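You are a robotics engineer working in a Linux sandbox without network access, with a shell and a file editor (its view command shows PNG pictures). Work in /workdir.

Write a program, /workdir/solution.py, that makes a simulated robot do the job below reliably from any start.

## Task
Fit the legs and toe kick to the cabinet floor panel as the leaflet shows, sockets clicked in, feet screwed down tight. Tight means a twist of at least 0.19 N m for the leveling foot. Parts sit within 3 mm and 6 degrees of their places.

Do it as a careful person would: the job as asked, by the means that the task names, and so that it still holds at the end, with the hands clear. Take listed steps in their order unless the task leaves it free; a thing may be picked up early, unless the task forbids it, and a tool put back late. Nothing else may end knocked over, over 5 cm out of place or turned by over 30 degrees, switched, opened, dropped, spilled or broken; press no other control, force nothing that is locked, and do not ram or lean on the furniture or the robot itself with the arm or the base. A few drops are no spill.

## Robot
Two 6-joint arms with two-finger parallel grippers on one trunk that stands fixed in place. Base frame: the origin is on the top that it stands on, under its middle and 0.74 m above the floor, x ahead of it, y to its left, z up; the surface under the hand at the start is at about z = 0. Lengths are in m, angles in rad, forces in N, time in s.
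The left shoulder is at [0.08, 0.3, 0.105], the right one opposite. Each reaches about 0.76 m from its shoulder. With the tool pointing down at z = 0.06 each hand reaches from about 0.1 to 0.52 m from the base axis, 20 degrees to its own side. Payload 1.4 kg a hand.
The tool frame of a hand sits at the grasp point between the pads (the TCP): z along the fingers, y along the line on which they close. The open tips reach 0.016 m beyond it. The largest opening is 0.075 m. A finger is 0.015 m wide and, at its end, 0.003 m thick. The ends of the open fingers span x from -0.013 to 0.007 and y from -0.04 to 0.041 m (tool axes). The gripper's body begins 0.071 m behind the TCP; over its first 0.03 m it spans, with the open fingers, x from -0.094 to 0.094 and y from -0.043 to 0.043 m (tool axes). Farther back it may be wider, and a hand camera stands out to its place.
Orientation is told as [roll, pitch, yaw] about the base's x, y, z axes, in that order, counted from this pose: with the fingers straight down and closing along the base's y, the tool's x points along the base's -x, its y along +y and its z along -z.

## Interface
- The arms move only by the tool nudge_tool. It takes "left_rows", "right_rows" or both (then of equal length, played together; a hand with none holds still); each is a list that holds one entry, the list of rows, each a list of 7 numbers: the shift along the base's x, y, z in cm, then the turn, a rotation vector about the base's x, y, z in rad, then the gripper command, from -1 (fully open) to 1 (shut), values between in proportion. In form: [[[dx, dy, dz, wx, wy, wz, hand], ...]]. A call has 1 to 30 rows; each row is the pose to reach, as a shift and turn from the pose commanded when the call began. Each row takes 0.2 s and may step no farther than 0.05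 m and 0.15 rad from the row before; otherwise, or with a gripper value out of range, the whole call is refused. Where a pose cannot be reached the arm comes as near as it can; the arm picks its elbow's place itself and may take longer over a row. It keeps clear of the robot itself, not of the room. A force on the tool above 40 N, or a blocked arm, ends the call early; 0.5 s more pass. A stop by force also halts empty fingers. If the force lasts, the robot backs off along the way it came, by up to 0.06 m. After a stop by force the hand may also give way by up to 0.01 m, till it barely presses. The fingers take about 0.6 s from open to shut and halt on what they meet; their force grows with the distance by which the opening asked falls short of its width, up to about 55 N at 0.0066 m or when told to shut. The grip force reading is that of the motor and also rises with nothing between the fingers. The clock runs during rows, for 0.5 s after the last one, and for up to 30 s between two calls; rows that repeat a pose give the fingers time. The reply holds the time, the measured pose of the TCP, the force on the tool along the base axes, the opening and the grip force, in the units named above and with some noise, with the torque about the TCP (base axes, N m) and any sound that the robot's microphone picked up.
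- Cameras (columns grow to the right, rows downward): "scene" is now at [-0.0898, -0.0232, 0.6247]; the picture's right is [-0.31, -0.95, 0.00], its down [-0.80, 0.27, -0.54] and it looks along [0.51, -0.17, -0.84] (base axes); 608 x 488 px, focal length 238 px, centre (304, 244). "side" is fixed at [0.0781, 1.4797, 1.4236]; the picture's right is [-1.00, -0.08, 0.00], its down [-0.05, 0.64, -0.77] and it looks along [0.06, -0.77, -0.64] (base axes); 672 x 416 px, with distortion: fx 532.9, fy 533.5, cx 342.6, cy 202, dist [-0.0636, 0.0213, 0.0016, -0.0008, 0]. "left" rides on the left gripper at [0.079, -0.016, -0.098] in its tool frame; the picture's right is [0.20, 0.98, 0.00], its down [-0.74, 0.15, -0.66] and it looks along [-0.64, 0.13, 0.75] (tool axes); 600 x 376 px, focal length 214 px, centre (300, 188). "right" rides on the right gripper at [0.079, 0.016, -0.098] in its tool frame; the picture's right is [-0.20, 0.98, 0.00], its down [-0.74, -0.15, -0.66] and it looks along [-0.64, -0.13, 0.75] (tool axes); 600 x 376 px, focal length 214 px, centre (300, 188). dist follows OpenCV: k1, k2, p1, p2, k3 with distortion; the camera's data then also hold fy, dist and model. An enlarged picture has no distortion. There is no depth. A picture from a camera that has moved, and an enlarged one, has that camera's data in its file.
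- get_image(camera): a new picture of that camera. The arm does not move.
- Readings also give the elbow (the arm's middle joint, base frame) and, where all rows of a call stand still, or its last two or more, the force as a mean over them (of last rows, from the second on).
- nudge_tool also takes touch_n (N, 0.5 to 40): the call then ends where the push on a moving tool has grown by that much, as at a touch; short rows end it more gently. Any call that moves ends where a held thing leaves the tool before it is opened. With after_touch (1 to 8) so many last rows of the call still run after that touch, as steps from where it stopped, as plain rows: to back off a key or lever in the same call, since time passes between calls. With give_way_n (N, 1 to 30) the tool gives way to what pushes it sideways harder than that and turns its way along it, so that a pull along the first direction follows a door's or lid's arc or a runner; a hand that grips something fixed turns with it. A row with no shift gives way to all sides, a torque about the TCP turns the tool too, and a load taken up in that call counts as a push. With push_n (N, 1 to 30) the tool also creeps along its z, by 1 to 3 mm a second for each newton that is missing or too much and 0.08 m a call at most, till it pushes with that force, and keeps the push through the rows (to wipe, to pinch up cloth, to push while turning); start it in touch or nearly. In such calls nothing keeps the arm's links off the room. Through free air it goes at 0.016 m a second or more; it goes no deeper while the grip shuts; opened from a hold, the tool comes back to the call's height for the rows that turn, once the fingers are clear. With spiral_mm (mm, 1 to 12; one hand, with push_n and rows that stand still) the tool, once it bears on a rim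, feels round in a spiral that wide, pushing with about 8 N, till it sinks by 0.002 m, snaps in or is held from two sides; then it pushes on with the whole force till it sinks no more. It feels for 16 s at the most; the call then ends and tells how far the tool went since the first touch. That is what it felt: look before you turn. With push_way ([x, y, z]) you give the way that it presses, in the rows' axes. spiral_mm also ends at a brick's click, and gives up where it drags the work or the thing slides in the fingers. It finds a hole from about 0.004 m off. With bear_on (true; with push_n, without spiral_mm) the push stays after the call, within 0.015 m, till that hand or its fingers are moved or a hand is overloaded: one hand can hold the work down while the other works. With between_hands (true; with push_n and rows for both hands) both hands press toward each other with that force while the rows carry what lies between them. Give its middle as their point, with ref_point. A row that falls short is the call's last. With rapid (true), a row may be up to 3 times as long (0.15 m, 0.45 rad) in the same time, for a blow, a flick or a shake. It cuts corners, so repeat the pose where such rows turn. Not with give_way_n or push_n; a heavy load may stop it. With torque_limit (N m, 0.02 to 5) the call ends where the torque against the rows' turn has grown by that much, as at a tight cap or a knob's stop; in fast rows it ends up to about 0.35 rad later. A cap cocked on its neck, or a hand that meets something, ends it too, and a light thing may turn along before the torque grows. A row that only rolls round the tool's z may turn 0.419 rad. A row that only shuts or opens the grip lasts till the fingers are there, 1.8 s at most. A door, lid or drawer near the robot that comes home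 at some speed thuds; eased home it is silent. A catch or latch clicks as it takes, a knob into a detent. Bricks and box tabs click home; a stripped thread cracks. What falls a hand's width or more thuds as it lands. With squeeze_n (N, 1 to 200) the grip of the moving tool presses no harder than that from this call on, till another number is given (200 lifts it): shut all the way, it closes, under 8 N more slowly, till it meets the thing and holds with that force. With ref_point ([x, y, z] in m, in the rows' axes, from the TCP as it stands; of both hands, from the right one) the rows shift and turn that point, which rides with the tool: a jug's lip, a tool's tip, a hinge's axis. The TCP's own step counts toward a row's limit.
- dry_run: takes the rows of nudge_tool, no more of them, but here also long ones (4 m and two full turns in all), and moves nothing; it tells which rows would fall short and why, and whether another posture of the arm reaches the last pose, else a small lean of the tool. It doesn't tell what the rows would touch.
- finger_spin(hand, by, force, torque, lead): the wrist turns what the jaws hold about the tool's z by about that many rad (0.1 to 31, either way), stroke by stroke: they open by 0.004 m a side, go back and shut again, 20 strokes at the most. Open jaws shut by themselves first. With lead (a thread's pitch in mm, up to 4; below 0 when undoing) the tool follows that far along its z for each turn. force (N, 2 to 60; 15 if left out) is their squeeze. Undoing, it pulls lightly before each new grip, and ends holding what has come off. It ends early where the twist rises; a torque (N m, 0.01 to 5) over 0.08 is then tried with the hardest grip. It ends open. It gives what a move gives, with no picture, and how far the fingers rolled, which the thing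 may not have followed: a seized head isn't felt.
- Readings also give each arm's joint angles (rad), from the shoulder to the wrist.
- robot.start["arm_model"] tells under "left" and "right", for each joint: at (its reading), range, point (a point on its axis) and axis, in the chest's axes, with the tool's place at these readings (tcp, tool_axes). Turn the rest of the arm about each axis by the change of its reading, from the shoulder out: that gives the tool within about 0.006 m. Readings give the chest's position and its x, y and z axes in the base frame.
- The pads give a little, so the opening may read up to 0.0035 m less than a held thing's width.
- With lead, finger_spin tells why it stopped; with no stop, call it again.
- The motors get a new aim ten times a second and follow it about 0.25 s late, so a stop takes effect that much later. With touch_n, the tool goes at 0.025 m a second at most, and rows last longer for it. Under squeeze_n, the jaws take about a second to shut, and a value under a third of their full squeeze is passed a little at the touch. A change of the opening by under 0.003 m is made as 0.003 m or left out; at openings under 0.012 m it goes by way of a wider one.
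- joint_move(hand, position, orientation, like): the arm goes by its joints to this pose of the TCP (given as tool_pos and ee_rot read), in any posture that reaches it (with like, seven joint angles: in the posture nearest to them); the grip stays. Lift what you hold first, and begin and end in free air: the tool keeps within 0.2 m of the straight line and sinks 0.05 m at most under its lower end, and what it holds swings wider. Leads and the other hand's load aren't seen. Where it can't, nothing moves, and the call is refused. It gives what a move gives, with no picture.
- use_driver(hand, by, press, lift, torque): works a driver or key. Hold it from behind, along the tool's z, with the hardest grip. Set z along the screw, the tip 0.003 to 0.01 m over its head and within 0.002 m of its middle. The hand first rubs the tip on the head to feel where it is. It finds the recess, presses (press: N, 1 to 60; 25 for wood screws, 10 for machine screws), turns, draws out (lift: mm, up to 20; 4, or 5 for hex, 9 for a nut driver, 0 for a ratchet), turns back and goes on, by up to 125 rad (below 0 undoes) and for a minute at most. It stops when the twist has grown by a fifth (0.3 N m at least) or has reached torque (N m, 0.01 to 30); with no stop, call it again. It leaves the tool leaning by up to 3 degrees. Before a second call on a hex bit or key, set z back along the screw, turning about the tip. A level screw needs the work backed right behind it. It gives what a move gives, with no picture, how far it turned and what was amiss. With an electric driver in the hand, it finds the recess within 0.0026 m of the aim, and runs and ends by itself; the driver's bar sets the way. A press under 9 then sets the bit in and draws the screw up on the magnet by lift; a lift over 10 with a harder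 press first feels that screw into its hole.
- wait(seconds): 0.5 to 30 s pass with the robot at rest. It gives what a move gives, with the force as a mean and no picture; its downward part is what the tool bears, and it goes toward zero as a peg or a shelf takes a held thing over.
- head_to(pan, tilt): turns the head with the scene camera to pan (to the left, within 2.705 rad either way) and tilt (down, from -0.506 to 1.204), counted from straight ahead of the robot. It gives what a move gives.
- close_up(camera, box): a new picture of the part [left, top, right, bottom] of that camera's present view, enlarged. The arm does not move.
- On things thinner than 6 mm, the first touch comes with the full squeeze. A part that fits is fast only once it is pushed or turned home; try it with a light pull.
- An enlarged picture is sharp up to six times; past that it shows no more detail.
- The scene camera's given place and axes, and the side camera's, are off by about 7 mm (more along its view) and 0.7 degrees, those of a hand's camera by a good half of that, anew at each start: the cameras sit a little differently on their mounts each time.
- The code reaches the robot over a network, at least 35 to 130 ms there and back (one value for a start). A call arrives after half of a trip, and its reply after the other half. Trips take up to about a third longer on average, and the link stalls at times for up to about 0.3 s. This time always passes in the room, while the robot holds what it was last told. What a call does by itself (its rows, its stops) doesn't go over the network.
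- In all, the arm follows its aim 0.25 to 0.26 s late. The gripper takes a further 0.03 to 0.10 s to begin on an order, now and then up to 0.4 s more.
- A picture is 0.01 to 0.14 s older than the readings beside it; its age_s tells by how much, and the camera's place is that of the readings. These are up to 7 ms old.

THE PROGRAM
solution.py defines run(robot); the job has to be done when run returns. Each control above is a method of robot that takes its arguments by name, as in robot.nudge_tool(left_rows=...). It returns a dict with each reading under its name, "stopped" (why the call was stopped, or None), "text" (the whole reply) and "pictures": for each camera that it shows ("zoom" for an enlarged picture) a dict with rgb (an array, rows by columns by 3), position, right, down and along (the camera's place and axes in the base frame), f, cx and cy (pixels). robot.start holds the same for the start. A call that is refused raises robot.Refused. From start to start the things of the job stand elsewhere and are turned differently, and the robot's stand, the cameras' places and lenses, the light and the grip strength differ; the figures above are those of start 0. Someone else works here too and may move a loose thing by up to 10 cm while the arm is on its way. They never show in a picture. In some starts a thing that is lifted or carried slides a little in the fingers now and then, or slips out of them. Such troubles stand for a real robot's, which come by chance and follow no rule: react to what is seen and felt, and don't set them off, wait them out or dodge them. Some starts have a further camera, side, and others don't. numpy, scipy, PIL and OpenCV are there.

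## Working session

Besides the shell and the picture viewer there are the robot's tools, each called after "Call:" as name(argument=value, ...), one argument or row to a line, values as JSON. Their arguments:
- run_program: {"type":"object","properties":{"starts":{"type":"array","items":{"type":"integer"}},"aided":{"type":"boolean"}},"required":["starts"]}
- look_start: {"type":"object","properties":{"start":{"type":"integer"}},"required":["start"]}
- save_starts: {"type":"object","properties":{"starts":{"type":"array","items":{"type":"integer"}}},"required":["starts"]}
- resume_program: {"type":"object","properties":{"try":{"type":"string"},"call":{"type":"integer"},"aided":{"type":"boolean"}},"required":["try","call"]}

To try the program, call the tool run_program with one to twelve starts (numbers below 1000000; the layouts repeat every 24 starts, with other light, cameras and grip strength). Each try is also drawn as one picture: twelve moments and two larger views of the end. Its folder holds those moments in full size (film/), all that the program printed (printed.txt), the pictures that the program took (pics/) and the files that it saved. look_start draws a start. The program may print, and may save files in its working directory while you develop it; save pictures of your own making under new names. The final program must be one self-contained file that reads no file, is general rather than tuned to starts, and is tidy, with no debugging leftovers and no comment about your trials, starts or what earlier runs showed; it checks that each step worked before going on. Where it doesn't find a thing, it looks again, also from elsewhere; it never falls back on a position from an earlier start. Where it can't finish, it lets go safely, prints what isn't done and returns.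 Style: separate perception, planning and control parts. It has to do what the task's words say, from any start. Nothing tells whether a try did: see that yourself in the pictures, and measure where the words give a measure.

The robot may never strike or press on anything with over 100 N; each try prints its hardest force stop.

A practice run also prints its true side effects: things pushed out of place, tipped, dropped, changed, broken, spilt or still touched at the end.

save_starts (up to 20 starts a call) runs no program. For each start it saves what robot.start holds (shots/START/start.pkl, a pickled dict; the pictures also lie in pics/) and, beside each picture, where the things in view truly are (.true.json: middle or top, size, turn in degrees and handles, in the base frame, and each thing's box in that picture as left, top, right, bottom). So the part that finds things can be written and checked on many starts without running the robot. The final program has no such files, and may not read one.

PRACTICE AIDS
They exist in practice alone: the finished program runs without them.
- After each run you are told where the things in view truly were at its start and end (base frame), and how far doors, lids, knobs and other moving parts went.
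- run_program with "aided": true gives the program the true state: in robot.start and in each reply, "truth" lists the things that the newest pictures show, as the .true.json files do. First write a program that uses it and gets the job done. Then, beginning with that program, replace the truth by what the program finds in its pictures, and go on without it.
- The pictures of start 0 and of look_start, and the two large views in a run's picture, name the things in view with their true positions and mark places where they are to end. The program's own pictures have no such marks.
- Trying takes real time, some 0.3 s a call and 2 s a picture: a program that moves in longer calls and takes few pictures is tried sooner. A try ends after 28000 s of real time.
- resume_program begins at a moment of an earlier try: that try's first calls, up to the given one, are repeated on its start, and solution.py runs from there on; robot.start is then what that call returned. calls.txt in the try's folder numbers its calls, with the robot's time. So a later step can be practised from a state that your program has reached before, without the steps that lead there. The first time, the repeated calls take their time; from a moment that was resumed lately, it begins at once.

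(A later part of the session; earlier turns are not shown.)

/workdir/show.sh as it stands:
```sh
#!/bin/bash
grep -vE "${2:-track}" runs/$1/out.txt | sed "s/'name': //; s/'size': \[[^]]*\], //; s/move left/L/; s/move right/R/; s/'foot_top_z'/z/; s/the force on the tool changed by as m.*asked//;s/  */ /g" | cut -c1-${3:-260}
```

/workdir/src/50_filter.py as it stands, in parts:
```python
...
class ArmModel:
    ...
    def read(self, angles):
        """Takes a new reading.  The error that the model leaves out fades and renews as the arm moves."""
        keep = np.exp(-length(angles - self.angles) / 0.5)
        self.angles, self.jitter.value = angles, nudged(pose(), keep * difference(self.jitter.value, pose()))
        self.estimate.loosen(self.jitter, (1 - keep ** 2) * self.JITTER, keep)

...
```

Call:
run_program(
  starts=[100,101,102,103,104,105,106,107,108,109,110,111],
  aided=false,
)

```text
start 100: the program ran to its end; ended at 1292 s after 775 calls; force stops 0; side effects: none; picture: runs/049_start100/film.png
truly, at the start (base frame, m): leg post middle [0.21, -0.425, 0.057], turned -90.0 degrees; leg post middle [0.28, -0.425, 0.057], turned -90.0 degrees; leg post middle [0.35, -0.425, 0.057], turned -90.0 degrees; leg post middle [0.42, -0.425, 0.057], turned -90.0 degrees; kick board clip middle [0.416, 0.161, 0.015], turned -111.0 degrees; kick board clip middle [0.358, 0.249, 0.015], turned -103.0 degrees; toe kick board middle [0.365, 0.08, 0.042], turned 0.0 degrees; leg socket middle [0.102, 0.151, 0.019], turned -109.0 degrees; leveling foot middle [0.104, -0.498, 0.02], turned -105.0 degrees; leg socket middle [0.196, 0.205, 0.019], turned -66.0 degrees; leveling foot middle [0.182, -0.575, 0.02], turned -96.0 degrees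; leg socket middle [0.292, 0.165, 0.019], turned -68.0 degrees; leveling foot middle [0.379, -0.508, 0.02], turned -69.0 degrees; leg socket middle [0.264, 0.291, 0.019], turned -72.0 degrees; leveling foot middle [0.294, -0.634, 0.02], turned -103.0 degrees; screw box middle [0.358, -0.891, 0.238], turned -86.0 degrees
truly, at the end (base frame, m): leg post middle [0.224, -0.305, 0.075], turned -33.0 degrees; leg post middle [0.225, -0.035, 0.075], turned 27.0 degrees; leg post middle [0.355, -0.305, 0.075], turned -29.0 degrees; leg post middle [0.355, -0.035, 0.075], turned -26.0 degrees; kick board clip middle [0.369, -0.305, 0.038], turned -91.0 degrees; kick board clip middle [0.369, -0.035, 0.038], turned -90.0 degrees; toe kick board middle [0.4, -0.169, 0.062], turned 90.0 degrees; leg socket middle [0.354, -0.305, 0.027], turned 87.0 degrees; leveling foot middle [0.224, -0.305, 0.124], turned 32.0 degrees; leg socket middle [0.224, -0.305, 0.027], turned 29.0 degrees; leveling foot middle [0.225, -0.035, 0.124], turned -47.0 degrees; leg socket middle [0.224, -0.035, 0.027], turned -152.0 degrees; leveling foot middle [0.355, -0.035, 0.124], turned 43.0 degrees; leg socket middle [0.354, -0.035, 0.027], turned -90.0 degrees; leveling foot middle [0.355, -0.305, 0.124], turned -113.0 degrees; cabinet floor panel middle [0.299, -0.17, 0.009], turned -90.0 degrees
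All parts are fitted and the feet are tight.

start 101: the program ran to its end; ended at 1428 s after 866 calls; force stops 0; side effects: none; picture: runs/049_start101/film.png
truly, at the start (base frame, m): leg post middle [0.21, -0.425, 0.057], turned -90.0 degrees; leg post middle [0.28, -0.425, 0.057], turned -90.0 degrees; leg post middle [0.35, -0.425, 0.057], turned -90.0 degrees; leg post middle [0.42, -0.425, 0.057], turned -90.0 degrees; kick board clip middle [0.478, 0.166, 0.015], turned -56.0 degrees; kick board clip middle [0.413, 0.293, 0.015], turned -86.0 degrees; toe kick board middle [0.365, 0.08, 0.042], turned 0.0 degrees; leg socket middle [0.101, 0.083, 0.019], turned -59.0 degrees; leveling foot middle [0.103, -0.48, 0.02], turned -83.0 degrees; leg socket middle [0.192, 0.189, 0.019], turned -78.0 degrees; leveling foot middle [0.152, -0.577, 0.02], turned -52.0 degrees; leg socket middle [0.293, 0.154, 0.019], turned -87.0 degrees; leveling foot middle [0.31, -0.519, 0.02], turned -88.0 degrees; leg socket middle [0.29, 0.234, 0.019], turned -75.0 degrees; leveling foot middle [0.36, -0.615, 0.02], turned -52.0 degrees; screw box middle [0.358, -0.891, 0.238], turned -86.0 degrees
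truly, at the end (base frame, m): leg post middle [0.225, -0.305, 0.075], turned -97.0 degrees; leg post middle [0.225, -0.035, 0.075], turned 26.0 degrees; leg post middle [0.355, -0.305, 0.075], turned -87.0 degrees; leg post middle [0.355, -0.035, 0.075], turned -28.0 degrees; kick board clip middle [0.369, -0.305, 0.038], turned -92.0 degrees; kick board clip middle [0.37, -0.035, 0.038], turned -90.0 degrees; toe kick board middle [0.4, -0.169, 0.062], turned 90.0 degrees; leg socket middle [0.355, -0.305, 0.027], turned -31.0 degrees; leveling foot middle [0.225, -0.305, 0.124], turned 51.0 degrees; leg socket middle [0.225, -0.305, 0.027], turned 147.0 degrees; leveling foot middle [0.225, -0.035, 0.124], turned 8.0 degrees; leg socket middle [0.225, -0.035, 0.027], turned -92.0 degrees; leveling foot middle [0.355, -0.035, 0.124], turned 8.0 degrees; leg socket middle [0.355, -0.035, 0.027], turned -92.0 degrees; leveling foot middle [0.355, -0.305, 0.124], turned -49.0 degrees; cabinet floor panel middle [0.3, -0.17, 0.009], turned -90.0 degrees
All parts are fitted and the feet are tight.

start 102: the program ran to its end; ended at 1392 s after 848 calls; force stops 0; side effects: none; picture: runs/049_start102/film.png
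truly, at the start (base frame, m): leg post middle [0.21, -0.425, 0.057], turned -90.0 degrees; leg post middle [0.28, -0.425, 0.057], turned -90.0 degrees; leg post middle [0.35, -0.425, 0.057], turned -90.0 degrees; leg post middle [0.42, -0.425, 0.057], turned -90.0 degrees; kick board clip middle [0.402, 0.17, 0.015], turned -79.0 degrees; kick board clip middle [0.522, 0.169, 0.015], turned -97.0 degrees; toe kick board middle [0.365, 0.08, 0.042], turned 0.0 degrees; leg socket middle [0.119, 0.058, 0.019], turned -67.0 degrees; leveling foot middle [0.131, -0.515, 0.02], turned -74.0 degrees; leg socket middle [0.208, 0.187, 0.019], turned -92.0 degrees; leveling foot middle [0.21, -0.545, 0.02], turned -84.0 degrees; leg socket middle [0.292, 0.165, 0.019], turned -68.0 degrees; leveling foot middle [0.382, -0.514, 0.02], turned -79.0 degrees; leg socket middle [0.206, 0.288, 0.019], turned -91.0 degrees; leveling foot middle [0.392, -0.628, 0.02], turned -45.0 degrees; screw box middle [0.358, -0.891, 0.238], turned -86.0 degrees
truly, at the end (base frame, m): leg post middle [0.225, -0.305, 0.075], turned 30.0 degrees; leg post middle [0.225, -0.035, 0.075], turned -32.0 degrees; leg post middle [0.355, -0.035, 0.075], turned -30.0 degrees; leg post middle [0.355, -0.305, 0.075], turned -87.0 degrees; kick board clip middle [0.369, -0.035, 0.038], turned -89.0 degrees; kick board clip middle [0.369, -0.305, 0.038], turned -90.0 degrees; toe kick board middle [0.4, -0.17, 0.062], turned 90.0 degrees; leg socket middle [0.355, -0.305, 0.027], turned 149.0 degrees; leveling foot middle [0.225, -0.305, 0.124], turned 59.0 degrees; leg socket middle [0.225, -0.305, 0.027], turned -90.0 degrees; leveling foot middle [0.224, -0.035, 0.124], turned -26.0 degrees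; leg socket middle [0.225, -0.035, 0.027], turned -151.0 degrees; leveling foot middle [0.355, -0.035, 0.124], turned 21.0 degrees; leg socket middle [0.355, -0.035, 0.027], turned -152.0 degrees; leveling foot middle [0.355, -0.305, 0.124], turned -10.0 degrees; cabinet floor panel middle [0.3, -0.17, 0.009], turned -90.0 degrees
All parts are fitted and the feet are tight.

start 103: the program ran to its end; ended at 1441 s after 860 calls; force stops 0; side effects: none; picture: runs/049_start103/film.png
truly, at the start (base frame, m): leg post middle [0.21, -0.425, 0.057], turned -90.0 degrees; leg post middle [0.28, -0.425, 0.057], turned -90.0 degrees; leg post middle [0.35, -0.425, 0.057], turned -90.0 degrees; leg post middle [0.42, -0.425, 0.057], turned -90.0 degrees; kick board clip middle [0.417, 0.158, 0.015], turned -105.0 degrees; kick board clip middle [0.392, 0.277, 0.015], turned -66.0 degrees; toe kick board middle [0.365, 0.08, 0.042], turned 0.0 degrees; leg socket middle [0.142, 0.145, 0.019], turned -81.0 degrees; leveling foot middle [0.084, -0.439, 0.02], turned -98.0 degrees; leg socket middle [0.146, 0.232, 0.019], turned -89.0 degrees; leveling foot middle [0.158, -0.538, 0.02], turned -62.0 degrees; leg socket middle [0.271, 0.161, 0.019], turned -96.0 degrees; leveling foot middle [0.334, -0.511, 0.02], turned -86.0 degrees; leg socket middle [0.24, 0.274, 0.019], turned -34.0 degrees; leveling foot middle [0.254, -0.642, 0.02], turned -35.0 degrees; screw box middle [0.358, -0.891, 0.238], turned -86.0 degrees
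truly, at the end (base frame, m): leg post middle [0.225, -0.305, 0.075], turned -91.0 degrees; leg post middle [0.225, -0.035, 0.075], turned -31.0 degrees; leg post middle [0.355, -0.305, 0.075], turned -86.0 degrees; leg post middle [0.355, -0.035, 0.075], turned -26.0 degrees; kick board clip middle [0.37, -0.305, 0.038], turned -90.0 degrees; kick board clip middle [0.37, -0.035, 0.038], turned -90.0 degrees; toe kick board middle [0.4, -0.169, 0.062], turned 90.0 degrees; leg socket middle [0.355, -0.305, 0.027], turned 150.0 degrees; leveling foot middle [0.225, -0.305, 0.124], turned -4.0 degrees; leg socket middle [0.225, -0.035, 0.027], turned 89.0 degrees; leveling foot middle [0.355, -0.035, 0.124], turned 107.0 degrees; leg socket middle [0.225, -0.305, 0.027], turned 151.0 degrees; leveling foot middle [0.355, -0.305, 0.124], turned -20.0 degrees; leg socket middle [0.355, -0.035, 0.027], turned -150.0 degrees; leveling foot middle [0.225, -0.035, 0.124], turned 35.0 degrees; cabinet floor panel middle [0.3, -0.17, 0.009], turned -90.0 degrees
Setback: the leg socket is not where it was
All parts are fitted and the feet are tight.

start 104: the program ran to its end; ended at 1453 s after 844 calls; force stops 0; side effects: none; picture: runs/049_start104/film.png
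truly, at the start (base frame, m): leg post middle [0.21, -0.425, 0.057], turned -90.0 degrees; leg post middle [0.28, -0.425, 0.057], turned -90.0 degrees; leg post middle [0.35, -0.425, 0.057], turned -90.0 degrees; leg post middle [0.42, -0.425, 0.057], turned -90.0 degrees; kick board clip middle [0.477, 0.172, 0.015], turned -71.0 degrees; kick board clip middle [0.414, 0.269, 0.015], turned -85.0 degrees; toe kick board middle [0.365, 0.08, 0.042], turned 0.0 degrees; leg socket middle [0.096, 0.077, 0.019], turned -124.0 degrees; leveling foot middle [0.098, -0.506, 0.02], turned -97.0 degrees; leg socket middle [0.177, 0.17, 0.019], turned -74.0 degrees; leveling foot middle [0.125, -0.611, 0.02], turned -70.0 degrees; leg socket middle [0.292, 0.165, 0.019], turned -68.0 degrees; leveling foot middle [0.335, -0.507, 0.02], turned -70.0 degrees; leg socket middle [0.191, 0.287, 0.019], turned -68.0 degrees; leveling foot middle [0.392, -0.634, 0.02], turned -50.0 degrees; screw box middle [0.358, -0.891, 0.238], turned -86.0 degrees
truly, at the end (base frame, m): leg post middle [0.224, -0.305, 0.075], turned -33.0 degrees; leg post middle [0.225, -0.035, 0.075], turned 30.0 degrees; leg post middle [0.355, -0.305, 0.075], turned -86.0 degrees; leg post middle [0.355, -0.035, 0.075], turned -27.0 degrees; kick board clip middle [0.369, -0.306, 0.038], turned -90.0 degrees; kick board clip middle [0.369, -0.035, 0.038], turned -90.0 degrees; toe kick board middle [0.4, -0.171, 0.062], turned 90.0 degrees; leg socket middle [0.354, -0.305, 0.027], turned -30.0 degrees; leveling foot middle [0.224, -0.305, 0.124], turned 42.0 degrees; leg socket middle [0.225, -0.035, 0.027], turned -90.0 degrees; leveling foot middle [0.225, -0.035, 0.124], turned 2.0 degrees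; leg socket middle [0.355, -0.035, 0.027], turned 90.0 degrees; leveling foot middle [0.355, -0.035, 0.124], turned 56.0 degrees; leg socket middle [0.224, -0.305, 0.027], turned 29.0 degrees; leveling foot middle [0.355, -0.305, 0.124], turned -23.0 degrees; cabinet floor panel middle [0.299, -0.17, 0.009], turned -90.0 degrees
All parts are fitted and the feet are tight.

start 105: the program ran to its end; ended at 1471 s after 929 calls; force stops 0; side effects: none; picture: runs/049_start105/film.png
truly, at the start (base frame, m): leg post middle [0.16, -0.475, 0.057], turned -90.0 degrees; leg post middle [0.3, -0.475, 0.057], turned -90.0 degrees; leg post middle [0.37, -0.475, 0.057], turned -90.0 degrees; kick board clip middle [0.473, 0.103, 0.015], turned -97.0 degrees; kick board clip middle [0.371, 0.113, 0.015], turned -117.0 degrees; toe kick board middle [0.315, 0.03, 0.042], turned 0.0 degrees; leg socket middle [0.149, 0.117, 0.019], turned -98.0 degrees; leveling foot middle [0.093, -0.539, 0.02], turned -75.0 degrees; leg socket middle [0.157, 0.215, 0.019], turned -96.0 degrees; leveling foot middle [0.076, -0.668, 0.02], turned -103.0 degrees; leg socket middle [0.237, 0.104, 0.019], turned -71.0 degrees; leveling foot middle [0.266, -0.563, 0.02], turned -69.0 degrees; leg socket middle [0.242, 0.202, 0.019], turned -57.0 degrees; leveling foot middle [0.177, -0.64, 0.02], turned -53.0 degrees; cabinet base leaflet middle [0.537, -0.306, 0.133], turned -84.0 degrees; cabinet floor panel middle [0.25, -0.22, 0.009], turned -90.0 degrees
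truly, at the end (base frame, m): leg post middle [0.175, -0.355, 0.075], turned -152.0 degrees; leg post middle [0.176, -0.085, 0.075], turned 29.0 degrees; leg post middle [0.305, -0.085, 0.075], turned -27.0 degrees; leg post middle [0.305, -0.355, 0.075], turned -30.0 degrees; kick board clip middle [0.32, -0.355, 0.038], turned -90.0 degrees; kick board clip middle [0.32, -0.085, 0.038], turned -90.0 degrees; toe kick board middle [0.35, -0.221, 0.062], turned 90.0 degrees; leg socket middle [0.305, -0.085, 0.027], turned -151.0 degrees; leveling foot middle [0.176, -0.085, 0.124], turned 72.0 degrees; leg socket middle [0.175, -0.355, 0.027], turned -30.0 degrees; leveling foot middle [0.175, -0.355, 0.124], turned -49.0 degrees; leg socket middle [0.305, -0.355, 0.027], turned -92.0 degrees; leveling foot middle [0.306, -0.085, 0.124], turned 54.0 degrees; leg socket middle [0.175, -0.085, 0.027], turned -91.0 degrees; leveling foot middle [0.305, -0.355, 0.124], turned -52.0 degrees; cabinet floor panel middle [0.25, -0.22, 0.009], turned -90.0 degrees
Setback: no hand can do this with the kick board clip
All parts are fitted and the feet are tight.

start 106: the program ran to its end; ended at 1477 s after 863 calls; force stops 0; side effects: none; picture: runs/049_start106/film.png
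truly, at the start (base frame, m): leg post middle [0.21, -0.425, 0.057], turned -90.0 degrees; leg post middle [0.28, -0.425, 0.057], turned -90.0 degrees; leg post middle [0.35, -0.425, 0.057], turned -90.0 degrees; leg post middle [0.42, -0.425, 0.057], turned -90.0 degrees; kick board clip middle [0.376, 0.167, 0.015], turned -72.0 degrees; kick board clip middle [0.431, 0.29, 0.015], turned -126.0 degrees; toe kick board middle [0.352, 0.081, 0.042], turned 0.0 degrees; leg socket middle [0.099, 0.122, 0.019], turned -60.0 degrees; leveling foot middle [0.132, -0.45, 0.02], turned -68.0 degrees; leg socket middle [0.183, 0.211, 0.019], turned -87.0 degrees; leveling foot middle [0.169, -0.639, 0.02], turned -65.0 degrees; leg socket middle [0.276, 0.161, 0.019], turned -78.0 degrees; leveling foot middle [0.339, -0.512, 0.02], turned -87.0 degrees; leg socket middle [0.292, 0.255, 0.019], turned -39.0 degrees; leveling foot middle [0.367, -0.596, 0.02], turned -44.0 degrees; screw box middle [0.358, -0.891, 0.238], turned -86.0 degrees
truly, at the end (base frame, m): leg post middle [0.224, -0.305, 0.075], turned -33.0 degrees; leg post middle [0.224, -0.035, 0.075], turned 27.0 degrees; leg post middle [0.354, -0.305, 0.075], turned -94.0 degrees; leg post middle [0.355, -0.035, 0.075], turned -25.0 degrees; kick board clip middle [0.369, -0.305, 0.038], turned -90.0 degrees; kick board clip middle [0.369, -0.035, 0.038], turned -90.0 degrees; toe kick board middle [0.4, -0.171, 0.062], turned 90.0 degrees; leg socket middle [0.354, -0.305, 0.027], turned -31.0 degrees; leveling foot middle [0.224, -0.305, 0.124], turned -52.0 degrees; leg socket middle [0.224, -0.305, 0.027], turned 31.0 degrees; leveling foot middle [0.224, -0.035, 0.124], turned 73.0 degrees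; leg socket middle [0.224, -0.035, 0.027], turned -91.0 degrees; leveling foot middle [0.355, -0.035, 0.124], turned 21.0 degrees; leg socket middle [0.355, -0.035, 0.027], turned -89.0 degrees; leveling foot middle [0.354, -0.305, 0.124], turned -60.0 degrees; cabinet floor panel middle [0.299, -0.17, 0.009], turned -90.0 degrees
All parts are fitted and the feet are tight.

start 107: the program ran to its end; ended at 1521 s after 876 calls; force stops 0; side effects: none; picture: runs/049_start107/film.png
truly, at the start (base frame, m): leg post middle [0.21, -0.225, 0.057], turned -90.0 degrees; leg post middle [0.28, -0.225, 0.057], turned -90.0 degrees; leg post middle [0.35, -0.225, 0.057], turned -90.0 degrees; leg post middle [0.42, -0.225, 0.057], turned -90.0 degrees; kick board clip middle [0.356, 0.35, 0.015], turned -95.0 degrees; kick board clip middle [0.39, 0.475, 0.015], turned -87.0 degrees; toe kick board middle [0.365, 0.28, 0.042], turned 0.0 degrees; leg socket middle [0.183, 0.339, 0.019], turned -100.0 degrees; leveling foot middle [0.13, -0.222, 0.02], turned -91.0 degrees; leg socket middle [0.196, 0.488, 0.019], turned -44.0 degrees; leveling foot middle [0.206, -0.321, 0.02], turned -100.0 degrees; leg socket middle [0.27, 0.369, 0.019], turned -83.0 degrees; leveling foot middle [0.412, -0.33, 0.02], turned -113.0 degrees; leg socket middle [0.294, 0.469, 0.019], turned -59.0 degrees; leveling foot middle [0.257, -0.436, 0.02], turned -94.0 degrees; cabinet floor panel middle [0.3, 0.03, 0.009], turned -90.0 degrees
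truly, at the end (base frame, m): leg post middle [0.355, 0.165, 0.075], turned -27.0 degrees; leg post middle [0.225, -0.105, 0.075], turned -32.0 degrees; leg post middle [0.355, -0.105, 0.075], turned -88.0 degrees; leg post middle [0.224, 0.165, 0.075], turned 28.0 degrees; kick board clip middle [0.369, -0.105, 0.038], turned -90.0 degrees; kick board clip middle [0.369, 0.164, 0.038], turned -90.0 degrees; toe kick board middle [0.4, 0.029, 0.062], turned -90.0 degrees; leg socket middle [0.225, -0.105, 0.027], turned 90.0 degrees; leveling foot middle [0.225, -0.106, 0.124], turned 22.0 degrees; leg socket middle [0.355, 0.165, 0.027], turned -91.0 degrees; leveling foot middle [0.224, 0.165, 0.124], turned 30.0 degrees; leg socket middle [0.224, 0.165, 0.027], turned -91.0 degrees; leveling foot middle [0.355, -0.105, 0.124], turned -82.0 degrees; leg socket middle [0.355, -0.105, 0.027], turned 149.0 degrees; leveling foot middle [0.355, 0.165, 0.124], turned -52.0 degrees; screw box middle [0.358, -0.691, 0.238], turned -86.0 degrees
Setback: the leveling foot doesn't go in
All parts are fitted and the feet are tight.

start 108: the program ran to its end; ended at 1642 s after 1023 calls; force stops 0; side effects: none; picture: runs/049_start108/film.png
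truly, at the start (base frame, m): leg post middle [0.21, -0.425, 0.057], turned -90.0 degrees; leg post middle [0.28, -0.425, 0.057], turned -90.0 degrees; leg post middle [0.35, -0.425, 0.057], turned -90.0 degrees; leg post middle [0.42, -0.425, 0.057], turned -90.0 degrees; kick board clip middle [0.431, 0.172, 0.015], turned -79.0 degrees; kick board clip middle [0.443, 0.277, 0.015], turned -79.0 degrees; toe kick board middle [0.365, 0.08, 0.042], turned 0.0 degrees; leg socket middle [0.12, 0.057, 0.019], turned -62.0 degrees; leveling foot middle [0.113, -0.417, 0.02], turned -114.0 degrees; leg socket middle [0.137, 0.198, 0.019], turned -45.0 degrees; leveling foot middle [0.18, -0.631, 0.02], turned -122.0 degrees; leg socket middle [0.277, 0.166, 0.019], turned -79.0 degrees; leveling foot middle [0.342, -0.517, 0.02], turned -83.0 degrees; leg socket middle [0.298, 0.267, 0.019], turned -32.0 degrees; leveling foot middle [0.224, -0.508, 0.02], turned -76.0 degrees; screw box middle [0.358, -0.891, 0.238], turned -86.0 degrees
truly, at the end (base frame, m): leg post middle [0.225, -0.304, 0.075], turned -40.0 degrees; leg post middle [0.225, -0.034, 0.075], turned 30.0 degrees; leg post middle [0.355, -0.304, 0.075], turned -86.0 degrees; leg post middle [0.355, -0.034, 0.075], turned -33.0 degrees; kick board clip middle [0.369, -0.304, 0.038], turned -90.0 degrees; kick board clip middle [0.369, -0.034, 0.038], turned -90.0 degrees; toe kick board middle [0.4, -0.169, 0.062], turned 90.0 degrees; leg socket middle [0.225, -0.304, 0.027], turned 144.0 degrees; leveling foot middle [0.225, -0.304, 0.124], turned 66.0 degrees; leg socket middle [0.224, -0.034, 0.027], turned -90.0 degrees; leveling foot middle [0.225, -0.034, 0.124], turned -63.0 degrees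; leg socket middle [0.355, -0.304, 0.027], turned -149.0 degrees; leveling foot middle [0.355, -0.304, 0.124], turned -117.0 degrees; leg socket middle [0.355, -0.034, 0.027], turned -91.0 degrees; leveling foot middle [0.355, -0.034, 0.124], turned 34.0 degrees; cabinet floor panel middle [0.3, -0.169, 0.009], turned -90.0 degrees
Setback: the toe kick board doesn't sit in its place
Setback: the toe kick board doesn't sit in its place
Setback: the toe kick board doesn't sit in its place
All parts are fitted and the feet are tight.

start 109: the program ran to its end; ended at 1506 s after 947 calls; force stops 0; side effects: none; picture: runs/049_start109/film.png
truly, at the start (base frame, m): leg post middle [0.16, -0.475, 0.057], turned -90.0 degrees; leg post middle [0.23, -0.475, 0.057], turned -90.0 degrees; leg post middle [0.3, -0.475, 0.057], turned -90.0 degrees; leg post middle [0.37, -0.475, 0.057], turned -90.0 degrees; kick board clip middle [0.455, 0.108, 0.015], turned -90.0 degrees; kick board clip middle [0.309, 0.221, 0.015], turned -114.0 degrees; toe kick board middle [0.315, 0.03, 0.042], turned 0.0 degrees; leg socket middle [0.135, 0.103, 0.019], turned -75.0 degrees; leveling foot middle [0.063, -0.488, 0.02], turned -101.0 degrees; leg socket middle [0.032, 0.125, 0.019], turned -95.0 degrees; leveling foot middle [0.126, -0.616, 0.02], turned -91.0 degrees; leg socket middle [0.253, 0.101, 0.019], turned -86.0 degrees; leveling foot middle [0.294, -0.568, 0.02], turned -92.0 degrees; leg socket middle [0.137, 0.193, 0.019], turned -55.0 degrees; leveling foot middle [0.29, -0.666, 0.02], turned -72.0 degrees; cabinet base leaflet middle [0.56, -0.306, 0.133], turned -94.0 degrees
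truly, at the end (base frame, m): leg post middle [0.175, -0.355, 0.075], turned -155.0 degrees; leg post middle [0.176, -0.084, 0.075], turned 28.0 degrees; leg post middle [0.305, -0.355, 0.075], turned -88.0 degrees; leg post middle [0.307, -0.086, 0.075], turned -32.0 degrees; kick board clip middle [0.32, -0.356, 0.038], turned -90.0 degrees; kick board clip middle [0.321, -0.086, 0.038], turned -91.0 degrees; toe kick board middle [0.351, -0.219, 0.062], turned 90.0 degrees; leg socket middle [0.306, -0.085, 0.027], turned -96.0 degrees; leveling foot middle [0.176, -0.084, 0.124], turned -9.0 degrees; leg socket middle [0.176, -0.085, 0.027], turned -151.0 degrees; leveling foot middle [0.305, -0.355, 0.124], turned -95.0 degrees; leg socket middle [0.305, -0.355, 0.027], turned -152.0 degrees; leveling foot middle [0.307, -0.086, 0.124], turned -4.0 degrees; leg socket middle [0.175, -0.355, 0.027], turned 28.0 degrees; leveling foot middle [0.175, -0.355, 0.124], turned 9.0 degrees; cabinet floor panel middle [0.251, -0.22, 0.009], turned -90.0 degrees
Setback: the leg socket is not where it was
Setback: the toe kick board doesn't sit in its place
All parts are fitted and the feet are tight.

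start 110: the program ran to its end; ended at 1479 s after 860 calls; force stops 0; side effects: none; picture: runs/049_start110/film.png
truly, at the start (base frame, m): leg post middle [0.21, -0.425, 0.057], turned -90.0 degrees; leg post middle [0.28, -0.425, 0.057], turned -90.0 degrees; leg post middle [0.35, -0.425, 0.057], turned -90.0 degrees; leg post middle [0.42, -0.425, 0.057], turned -90.0 degrees; kick board clip middle [0.422, 0.165, 0.015], turned -64.0 degrees; kick board clip middle [0.453, 0.268, 0.015], turned -117.0 degrees; toe kick board middle [0.365, 0.08, 0.042], turned 0.0 degrees; leg socket middle [0.116, 0.038, 0.019], turned -128.0 degrees; leveling foot middle [0.197, -0.497, 0.02], turned -94.0 degrees; leg socket middle [0.175, 0.164, 0.019], turned -82.0 degrees; leveling foot middle [0.206, -0.611, 0.02], turned -104.0 degrees; leveling foot middle [0.4, -0.548, 0.02], turned -96.0 degrees; leg socket middle [0.302, 0.283, 0.019], turned -74.0 degrees; leveling foot middle [0.31, -0.568, 0.02], turned -78.0 degrees; screw box middle [0.358, -0.891, 0.238], turned -86.0 degrees; screw box middle [0.359, -0.89, 0.298], turned -88.0 degrees
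truly, at the end (base frame, m): leg post middle [0.225, -0.306, 0.075], turned -29.0 degrees; leg post middle [0.225, -0.035, 0.075], turned 27.0 degrees; leg post middle [0.355, -0.035, 0.075], turned -26.0 degrees; leg post middle [0.355, -0.305, 0.075], turned -30.0 degrees; kick board clip middle [0.37, -0.305, 0.038], turned -90.0 degrees; kick board clip middle [0.369, -0.035, 0.038], turned -90.0 degrees; toe kick board middle [0.4, -0.171, 0.062], turned 90.0 degrees; leg socket middle [0.225, -0.305, 0.027], turned -150.0 degrees; leveling foot middle [0.355, -0.035, 0.124], turned 30.0 degrees; leg socket middle [0.355, -0.305, 0.027], turned 149.0 degrees; leveling foot middle [0.225, -0.306, 0.124], turned -113.0 degrees; leg socket middle [0.224, -0.035, 0.027], turned -151.0 degrees; leveling foot middle [0.355, -0.305, 0.124], turned -113.0 degrees; leg socket middle [0.355, -0.035, 0.027], turned -90.0 degrees; leveling foot middle [0.225, -0.035, 0.124], turned -39.0 degrees; cabinet floor panel middle [0.3, -0.17, 0.009], turned -90.0 degrees
Setback: stopped in row 4 (left hand): the held thing left the tool; the commanded pose is now the 
All parts are fitted and the feet are tight.

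start 111: the program ran to its end; ended at 1417 s after 863 calls; force stops 0; side effects: none; picture: runs/049_start111/film.png
truly, at the start (base frame, m): leg post middle [0.21, -0.425, 0.057], turned -90.0 degrees; leg post middle [0.28, -0.425, 0.057], turned -90.0 degrees; leg post middle [0.35, -0.425, 0.057], turned -90.0 degrees; leg post middle [0.42, -0.425, 0.057], turned -90.0 degrees; kick board clip middle [0.462, 0.178, 0.015], turned -89.0 degrees; kick board clip middle [0.475, 0.248, 0.015], turned -92.0 degrees; toe kick board middle [0.365, 0.08, 0.042], turned 0.0 degrees; leg socket middle [0.156, 0.151, 0.019], turned -108.0 degrees; leveling foot middle [0.112, -0.494, 0.02], turned -96.0 degrees; leg socket middle [0.193, 0.245, 0.019], turned -103.0 degrees; leveling foot middle [0.155, -0.598, 0.02], turned -43.0 degrees; leg socket middle [0.276, 0.163, 0.019], turned -68.0 degrees; leveling foot middle [0.253, -0.517, 0.02], turned -92.0 degrees; leg socket middle [0.281, 0.275, 0.019], turned -92.0 degrees; leveling foot middle [0.374, -0.569, 0.02], turned -76.0 degrees; screw box middle [0.358, -0.891, 0.238], turned -86.0 degrees
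truly, at the end (base frame, m): leg post middle [0.225, -0.305, 0.075], turned -45.0 degrees; leg post middle [0.225, -0.034, 0.075], turned 32.0 degrees; leg post middle [0.355, -0.305, 0.075], turned -87.0 degrees; leg post middle [0.355, -0.035, 0.075], turned -29.0 degrees; kick board clip middle [0.37, -0.305, 0.038], turned -90.0 degrees; kick board clip middle [0.37, -0.035, 0.038], turned -89.0 degrees; toe kick board middle [0.4, -0.17, 0.062], turned 90.0 degrees; leg socket middle [0.225, -0.305, 0.027], turned 137.0 degrees; leveling foot middle [0.226, -0.305, 0.124], turned 26.0 degrees; leg socket middle [0.225, -0.035, 0.027], turned 151.0 degrees; leveling foot middle [0.225, -0.034, 0.124], turned 19.0 degrees; leg socket middle [0.355, -0.305, 0.027], turned 150.0 degrees; leveling foot middle [0.355, -0.035, 0.124], turned 76.0 degrees; leg socket middle [0.355, -0.035, 0.027], turned -152.0 degrees; leveling foot middle [0.355, -0.305, 0.124], turned -87.0 degrees; cabinet floor panel middle [0.3, -0.17, 0.009], turned -90.0 degrees
Setback: the toe kick board doesn't sit in its place
All parts are fitted and the feet are tight.
```

```bash
cd /workdir; for s in 100 101 102 103 104 105 106 107 108 109 110 111; do echo "== $s: $(grep -B4 'foot True' runs/049_start$s/out.txt | grep -c turned)"; python - <<E
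import re
L=open('runs/049_start$s/out.txt').read().split('\n')
last=[]
for l in L:
    if '   turned' in l: last.append(l.split('turned')[1].split())
    if 'foot True' in l: print('  ',[(x[3],x[4]) for x in last[-3:]], l.split('True')[1][:6])
E
done; ./show.sh 049_start107 'track|move' 170 | grep -n -B45 -A12 SETBACK | tail -75
```

```text
== 100: 0
   [('0.41', '0.27'), ('0.4', '0.26'), ('0.48', '0.34')]  0.782
   [('0.42', '0.3'), ('0.37', '0.25'), ('0.41', '0.29')]  -0.01
   [('0.26', '0.14'), ('0.37', '0.25'), ('0.43', '0.31')]  0.633
   [('0.33', '0.21'), ('0.37', '0.25'), ('0.47', '0.35')]  0.180
== 101: 0
   [('0.26', '0.14'), ('0.33', '0.21'), ('0.44', '0.32')]  0.724
   [('0.35', '0.23'), ('0.39', '0.27'), ('0.56', '0.44')]  -0.46
   [('0.28', '0.16'), ('0.45', '0.33'), ('0.47', '0.35')]  -0.07
   [('0.29', '0.18'), ('0.39', '0.28'), ('0.44', '0.33')]  0.259
== 102: 0
   [('0.36', '0.25'), ('0.33', '0.22'), ('0.4', '0.29')]  0.432
   [('0.26', '0.15'), ('0.34', '0.23'), ('0.4', '0.29')]  -0.29
   [('0.36', '0.26'), ('0.38', '0.28'), ('0.42', '0.31')]  -0.02
   [('0.27', '0.16'), ('0.35', '0.24'), ('0.4', '0.29')]  0.115
== 103: 1
   [('0.32', '0.19'), ('0.4', '0.27'), ('0.47', '0.34')]  0.422
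   [('0.42', '0.29'), ('0.35', '0.22'), ('0.46', '0.33')]  -0.42
   [('0.4', '0.25'), ('0.42', '0.27'), ('0.51', '0.36')]  0.284
   [('0.24', '0.11'), ('0.34', '0.21'), ('0.47', '0.34')]  0.215
== 104: 0
   [('0.26', '0.14'), ('0.36', '0.24'), ('0.43', '0.3')]  0.524
   [('0.29', '0.18'), ('0.37', '0.26'), ('0.43', '0.32')]  -0.01
   [('0.31', '0.21'), ('0.36', '0.26'), ('0.4', '0.3')]  0.023
   [('0.38', '0.26'), ('0.38', '0.26'), ('0.4', '0.28')]  0.556
== 105: 0
   [('0.38', '0.26'), ('0.38', '0.26'), ('0.45', '0.32')]  0.464
   [('0.23', '0.11'), ('0.34', '0.22'), ('0.42', '0.3')]  0.077
   [('0.28', '0.16'), ('0.4', '0.28'), ('0.7', '0.57')]  0.009
   [('0.25', '0.13'), ('0.34', '0.22'), ('0.42', '0.3')]  0.223
== 106: 0
   [('0.31', '0.18'), ('0.39', '0.26'), ('0.42', '0.29')]  0.658
   [('0.36', '0.24'), ('0.39', '0.27'), ('0.5', '0.38')]  -0.12
   [('0.41', '0.27'), ('0.39', '0.25'), ('0.46', '0.32')]  0.214
   [('0.27', '0.14'), ('0.39', '0.26'), ('0.43', '0.3')]  0.332
== 107: 0
   [('0.4', '0.26'), ('0.42', '0.28'), ('0.75', '0.61')]  0.076
   [('0.42', '0.29'), ('0.41', '0.28'), ('0.51', '0.38')]  0.917
   [('0.27', '0.16'), ('0.38', '0.27'), ('0.41', '0.3')]  0.195
   [('0.31', '0.17'), ('0.41', '0.27'), ('0.45', '0.31')]  0.792
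== 108: 0
   [('0.25', '0.12'), ('0.35', '0.22'), ('0.46', '0.33')]  0.566
   [('0.41', '0.3'), ('0.39', '0.28'), ('0.44', '0.33')]  0.012
   [('0.4', '0.27'), ('0.41', '0.28'), ('0.49', '0.36')]  -0.01
   [('0.41', '0.28'), ('0.38', '0.25'), ('0.54', '0.41')]  0.818
== 109: 0
   [('0.32', '0.18'), ('0.43', '0.29'), ('0.48', '0.34')]  0.310
   [('0.3', '0.18'), ('0.36', '0.24'), ('0.42', '0.3')]  -0.44
   [('0.25', '0.12'), ('0.41', '0.28'), ('0.44', '0.31')]  -0.20
   [('0.24', '0.11'), ('0.35', '0.22'), ('0.43', '0.3')]  -0.14
== 110: 0
   [('0.43', '0.29'), ('0.39', '0.25'), ('0.52', '0.38')]  0.628
   [('0.31', '0.18'), ('0.43', '0.3'), ('0.45', '0.32')]  -0.63
   [('0.35', '0.23'), ('0.36', '0.24'), ('0.49', '0.37')]  0.265
   [('0.26', '0.12'), ('0.43', '0.29'), ('0.45', '0.31')]  0.185
== 111: 0
   [('0.29', '0.16'), ('0.4', '0.27'), ('0.43', '0.3')]  0.457
   [('0.24', '0.11'), ('0.38', '0.25'), ('0.45', '0.32')]  -0.43
   [('0.41', '0.27'), ('0.41', '0.27'), ('0.52', '0.38')]  0.108
   [('0.34', '0.2'), ('0.42', '0.28'), ('0.43', '0.29')]  0.526
427-[690 1708s] turned 1.8 h 2.1 0.11 -0.01 
428-[691 1709s] turned 1.92 h 2.1 0.09 -0.02 
429-[694 1714s] foot False 1.0854571737256846
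430-[696 1718s] turned 0.2 h 1.1 0.11 0.0 
431-[697 1720s] turned 0.4 h 1.1 0.12 0.01 
432-[698 1723s] turned 0.6 h 1.1 0.1 -0.01 
433-[699 1725s] turned 0.8 h 1.1 0.16 0.05 
434-[700 1727s] turned 1.0 h 1.1 0.15 0.04 
435-[701 1729s] turned 1.2 h 1.1 0.11 -0.0 
436-[702 1731s] turned 1.4 h 1.1 0.1 -0.01 
437-[703 1734s] turned 1.6 h 1.1 0.14 0.03 
438-[704 1736s] turned 1.8 h 1.1 0.27 0.16 
439-[705 1738s] turned 1.92 h 1.1 0.38 0.27 
440-[708 1742s] foot False 0.22764785552492617
441-[710 1748s] turned 0.2 h 0.2 0.41 0.3 
442-[713 1750s] foot True 0.1955023913622761
443-[714 1751s] checkpoint 714 []
444-[717 1752s] CARRY right leveling foot [ 0.13 -0.23 0. ] [ 0.23 -0.12 0.11] True 7.939578212494341 [ 0. 30. 0.]
445-[723 1758s] MOVED leveling foot 0.38 [-0.47 -0.86 -1.36 3.17 -1.38 10.24]
446-[729 1763s] pick miss [ 0.42 -0.14 3.8 14.76 -3.91 4.19] [-0.05 -0.62 1.57 -4.09 1.61 -0.38]
447-[730 1765s] pick miss [-0.34 -0. 0.62 6.46 -4.5 3.66] [-0.29 -0.62 2.01 -0.86 -0.64 1.45]
448-[731 1767s] gripped 0.0528 0.054
449-[744 1788s] at [ 0.76 5.58 3.48 36.74 -20.3 7.26]
450-[745 1792s] at [-0.91 4.91 2.54 13.34 0.59 5.74]
451-[746 1804s] at [-1.94 2.39 2.5 15.88 -0.12 4.22]
452-[746 1804s] at [-1.94 2.39 2.5 15.88 -0.12 4.22]
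453-[753 1817s] at [ 1.62 7.34 3.95 39.81 -21.44 4.66]
454-[754 1820s] at [ 1.02 7.34 2.93 11.6 -5.05 -0.89]
455-[755 1833s] at [-0.31 2.34 2.77 15.65 -1.05 2.23]
456-[755 1833s] at [-0.31 2.34 2.77 15.65 -1.05 2.23]
457-[758 1837s] MOVED leveling foot 0.55 [ 0.59 -2.49 -3.04 -68.68 -28.26 35.54]
458-[763 1849s] at [ 3.55 2.57 1.79 26.78 -18.29 -2.91]
459-[764 1852s] at [ 2.74 1.35 0.88 8.34 -5.09 -1.07]
460-[765 1864s] at [ 0.11 0.79 0.82 8.41 -1.48 4.54]
461-[765 1864s] at [ 0.11 0.79 0.82 8.41 -1.48 4.54]
462-[771 1873s] MOVED leveling foot 0.52 [ 0.18 -0.9 -1.64 -29.23 -5.6 4.83]
463-[772 1877s] at [ 3.2 5.53 1.27 31.77 -9.09 -0.92]
464-[773 1880s] at [ 1.43 5.17 0.02 13.17 -2.82 2.65]
465-[774 1893s] at [-0.83 2.89 -0.84 11.64 3.43 7.58]
466-[774 1893s] at [-0.83 2.89 -0.84 11.64 3.43 7.58]
467-[781 1905s] at [ 0.01 5.62 1.87 32.75 -20.65 1.57]
468-[782 1908s] at [ -1.11 4.97 1.16 10.94 -10.16 2.27]
469-[783 1919s] at [-0.72 1.4 0.88 11.71 -2.96 0.37]
470-[783 1919s] at [-0.72 1.4 0.88 11.71 -2.96 0.37]
471-[786 1923s] MOVED leveling foot 0.52 [ 0.11 -0.79 -1.65 -27.91 -4.56 3.33]
472:[786 1923s] SETBACK the leveling foot doesn't go in 
473-[787 1924s] checkpoint 787 []
474-[796 1948s] CARRY right leveling foot [ 0.24 -0.38 0. ] [ 0.23 -0.12 0.11] True 2.158152672376578 [ -8.72 -18.71 -49.48]
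475-[804 1956s] pick miss [-0.25 -0.51 0.26 -1.14 -3.38 -0.83] [-0.8 -0. 2.85 -1.56 0.25 0.72]
476-[805 1958s] gripped 0.0528 0.054
477-[816 1980s] at [-0.15 -0.31 -8.09 0.69 0.24 -2.03]
478-[816 1980s] at [-0.15 -0.31 -8.09 0.69 0.24 -2.03]
479-[816 1980s] at [-0.15 -0.31 -8.09 0.69 0.24 -2.03]
480-[818 1988s] true None
481-[818 1988s] true None
482-[820 1993s] pushed 7 [-0.03 -0.72 0.41 0.77 0.34 -2.84] 
483-[823 1997s] FITTED leveling foot [ 0.16 0.01 0.09 -9.59 5.41 0.84]
484-[828 2017s] turned 2.79 h 9.4 0.15 0.03 
```

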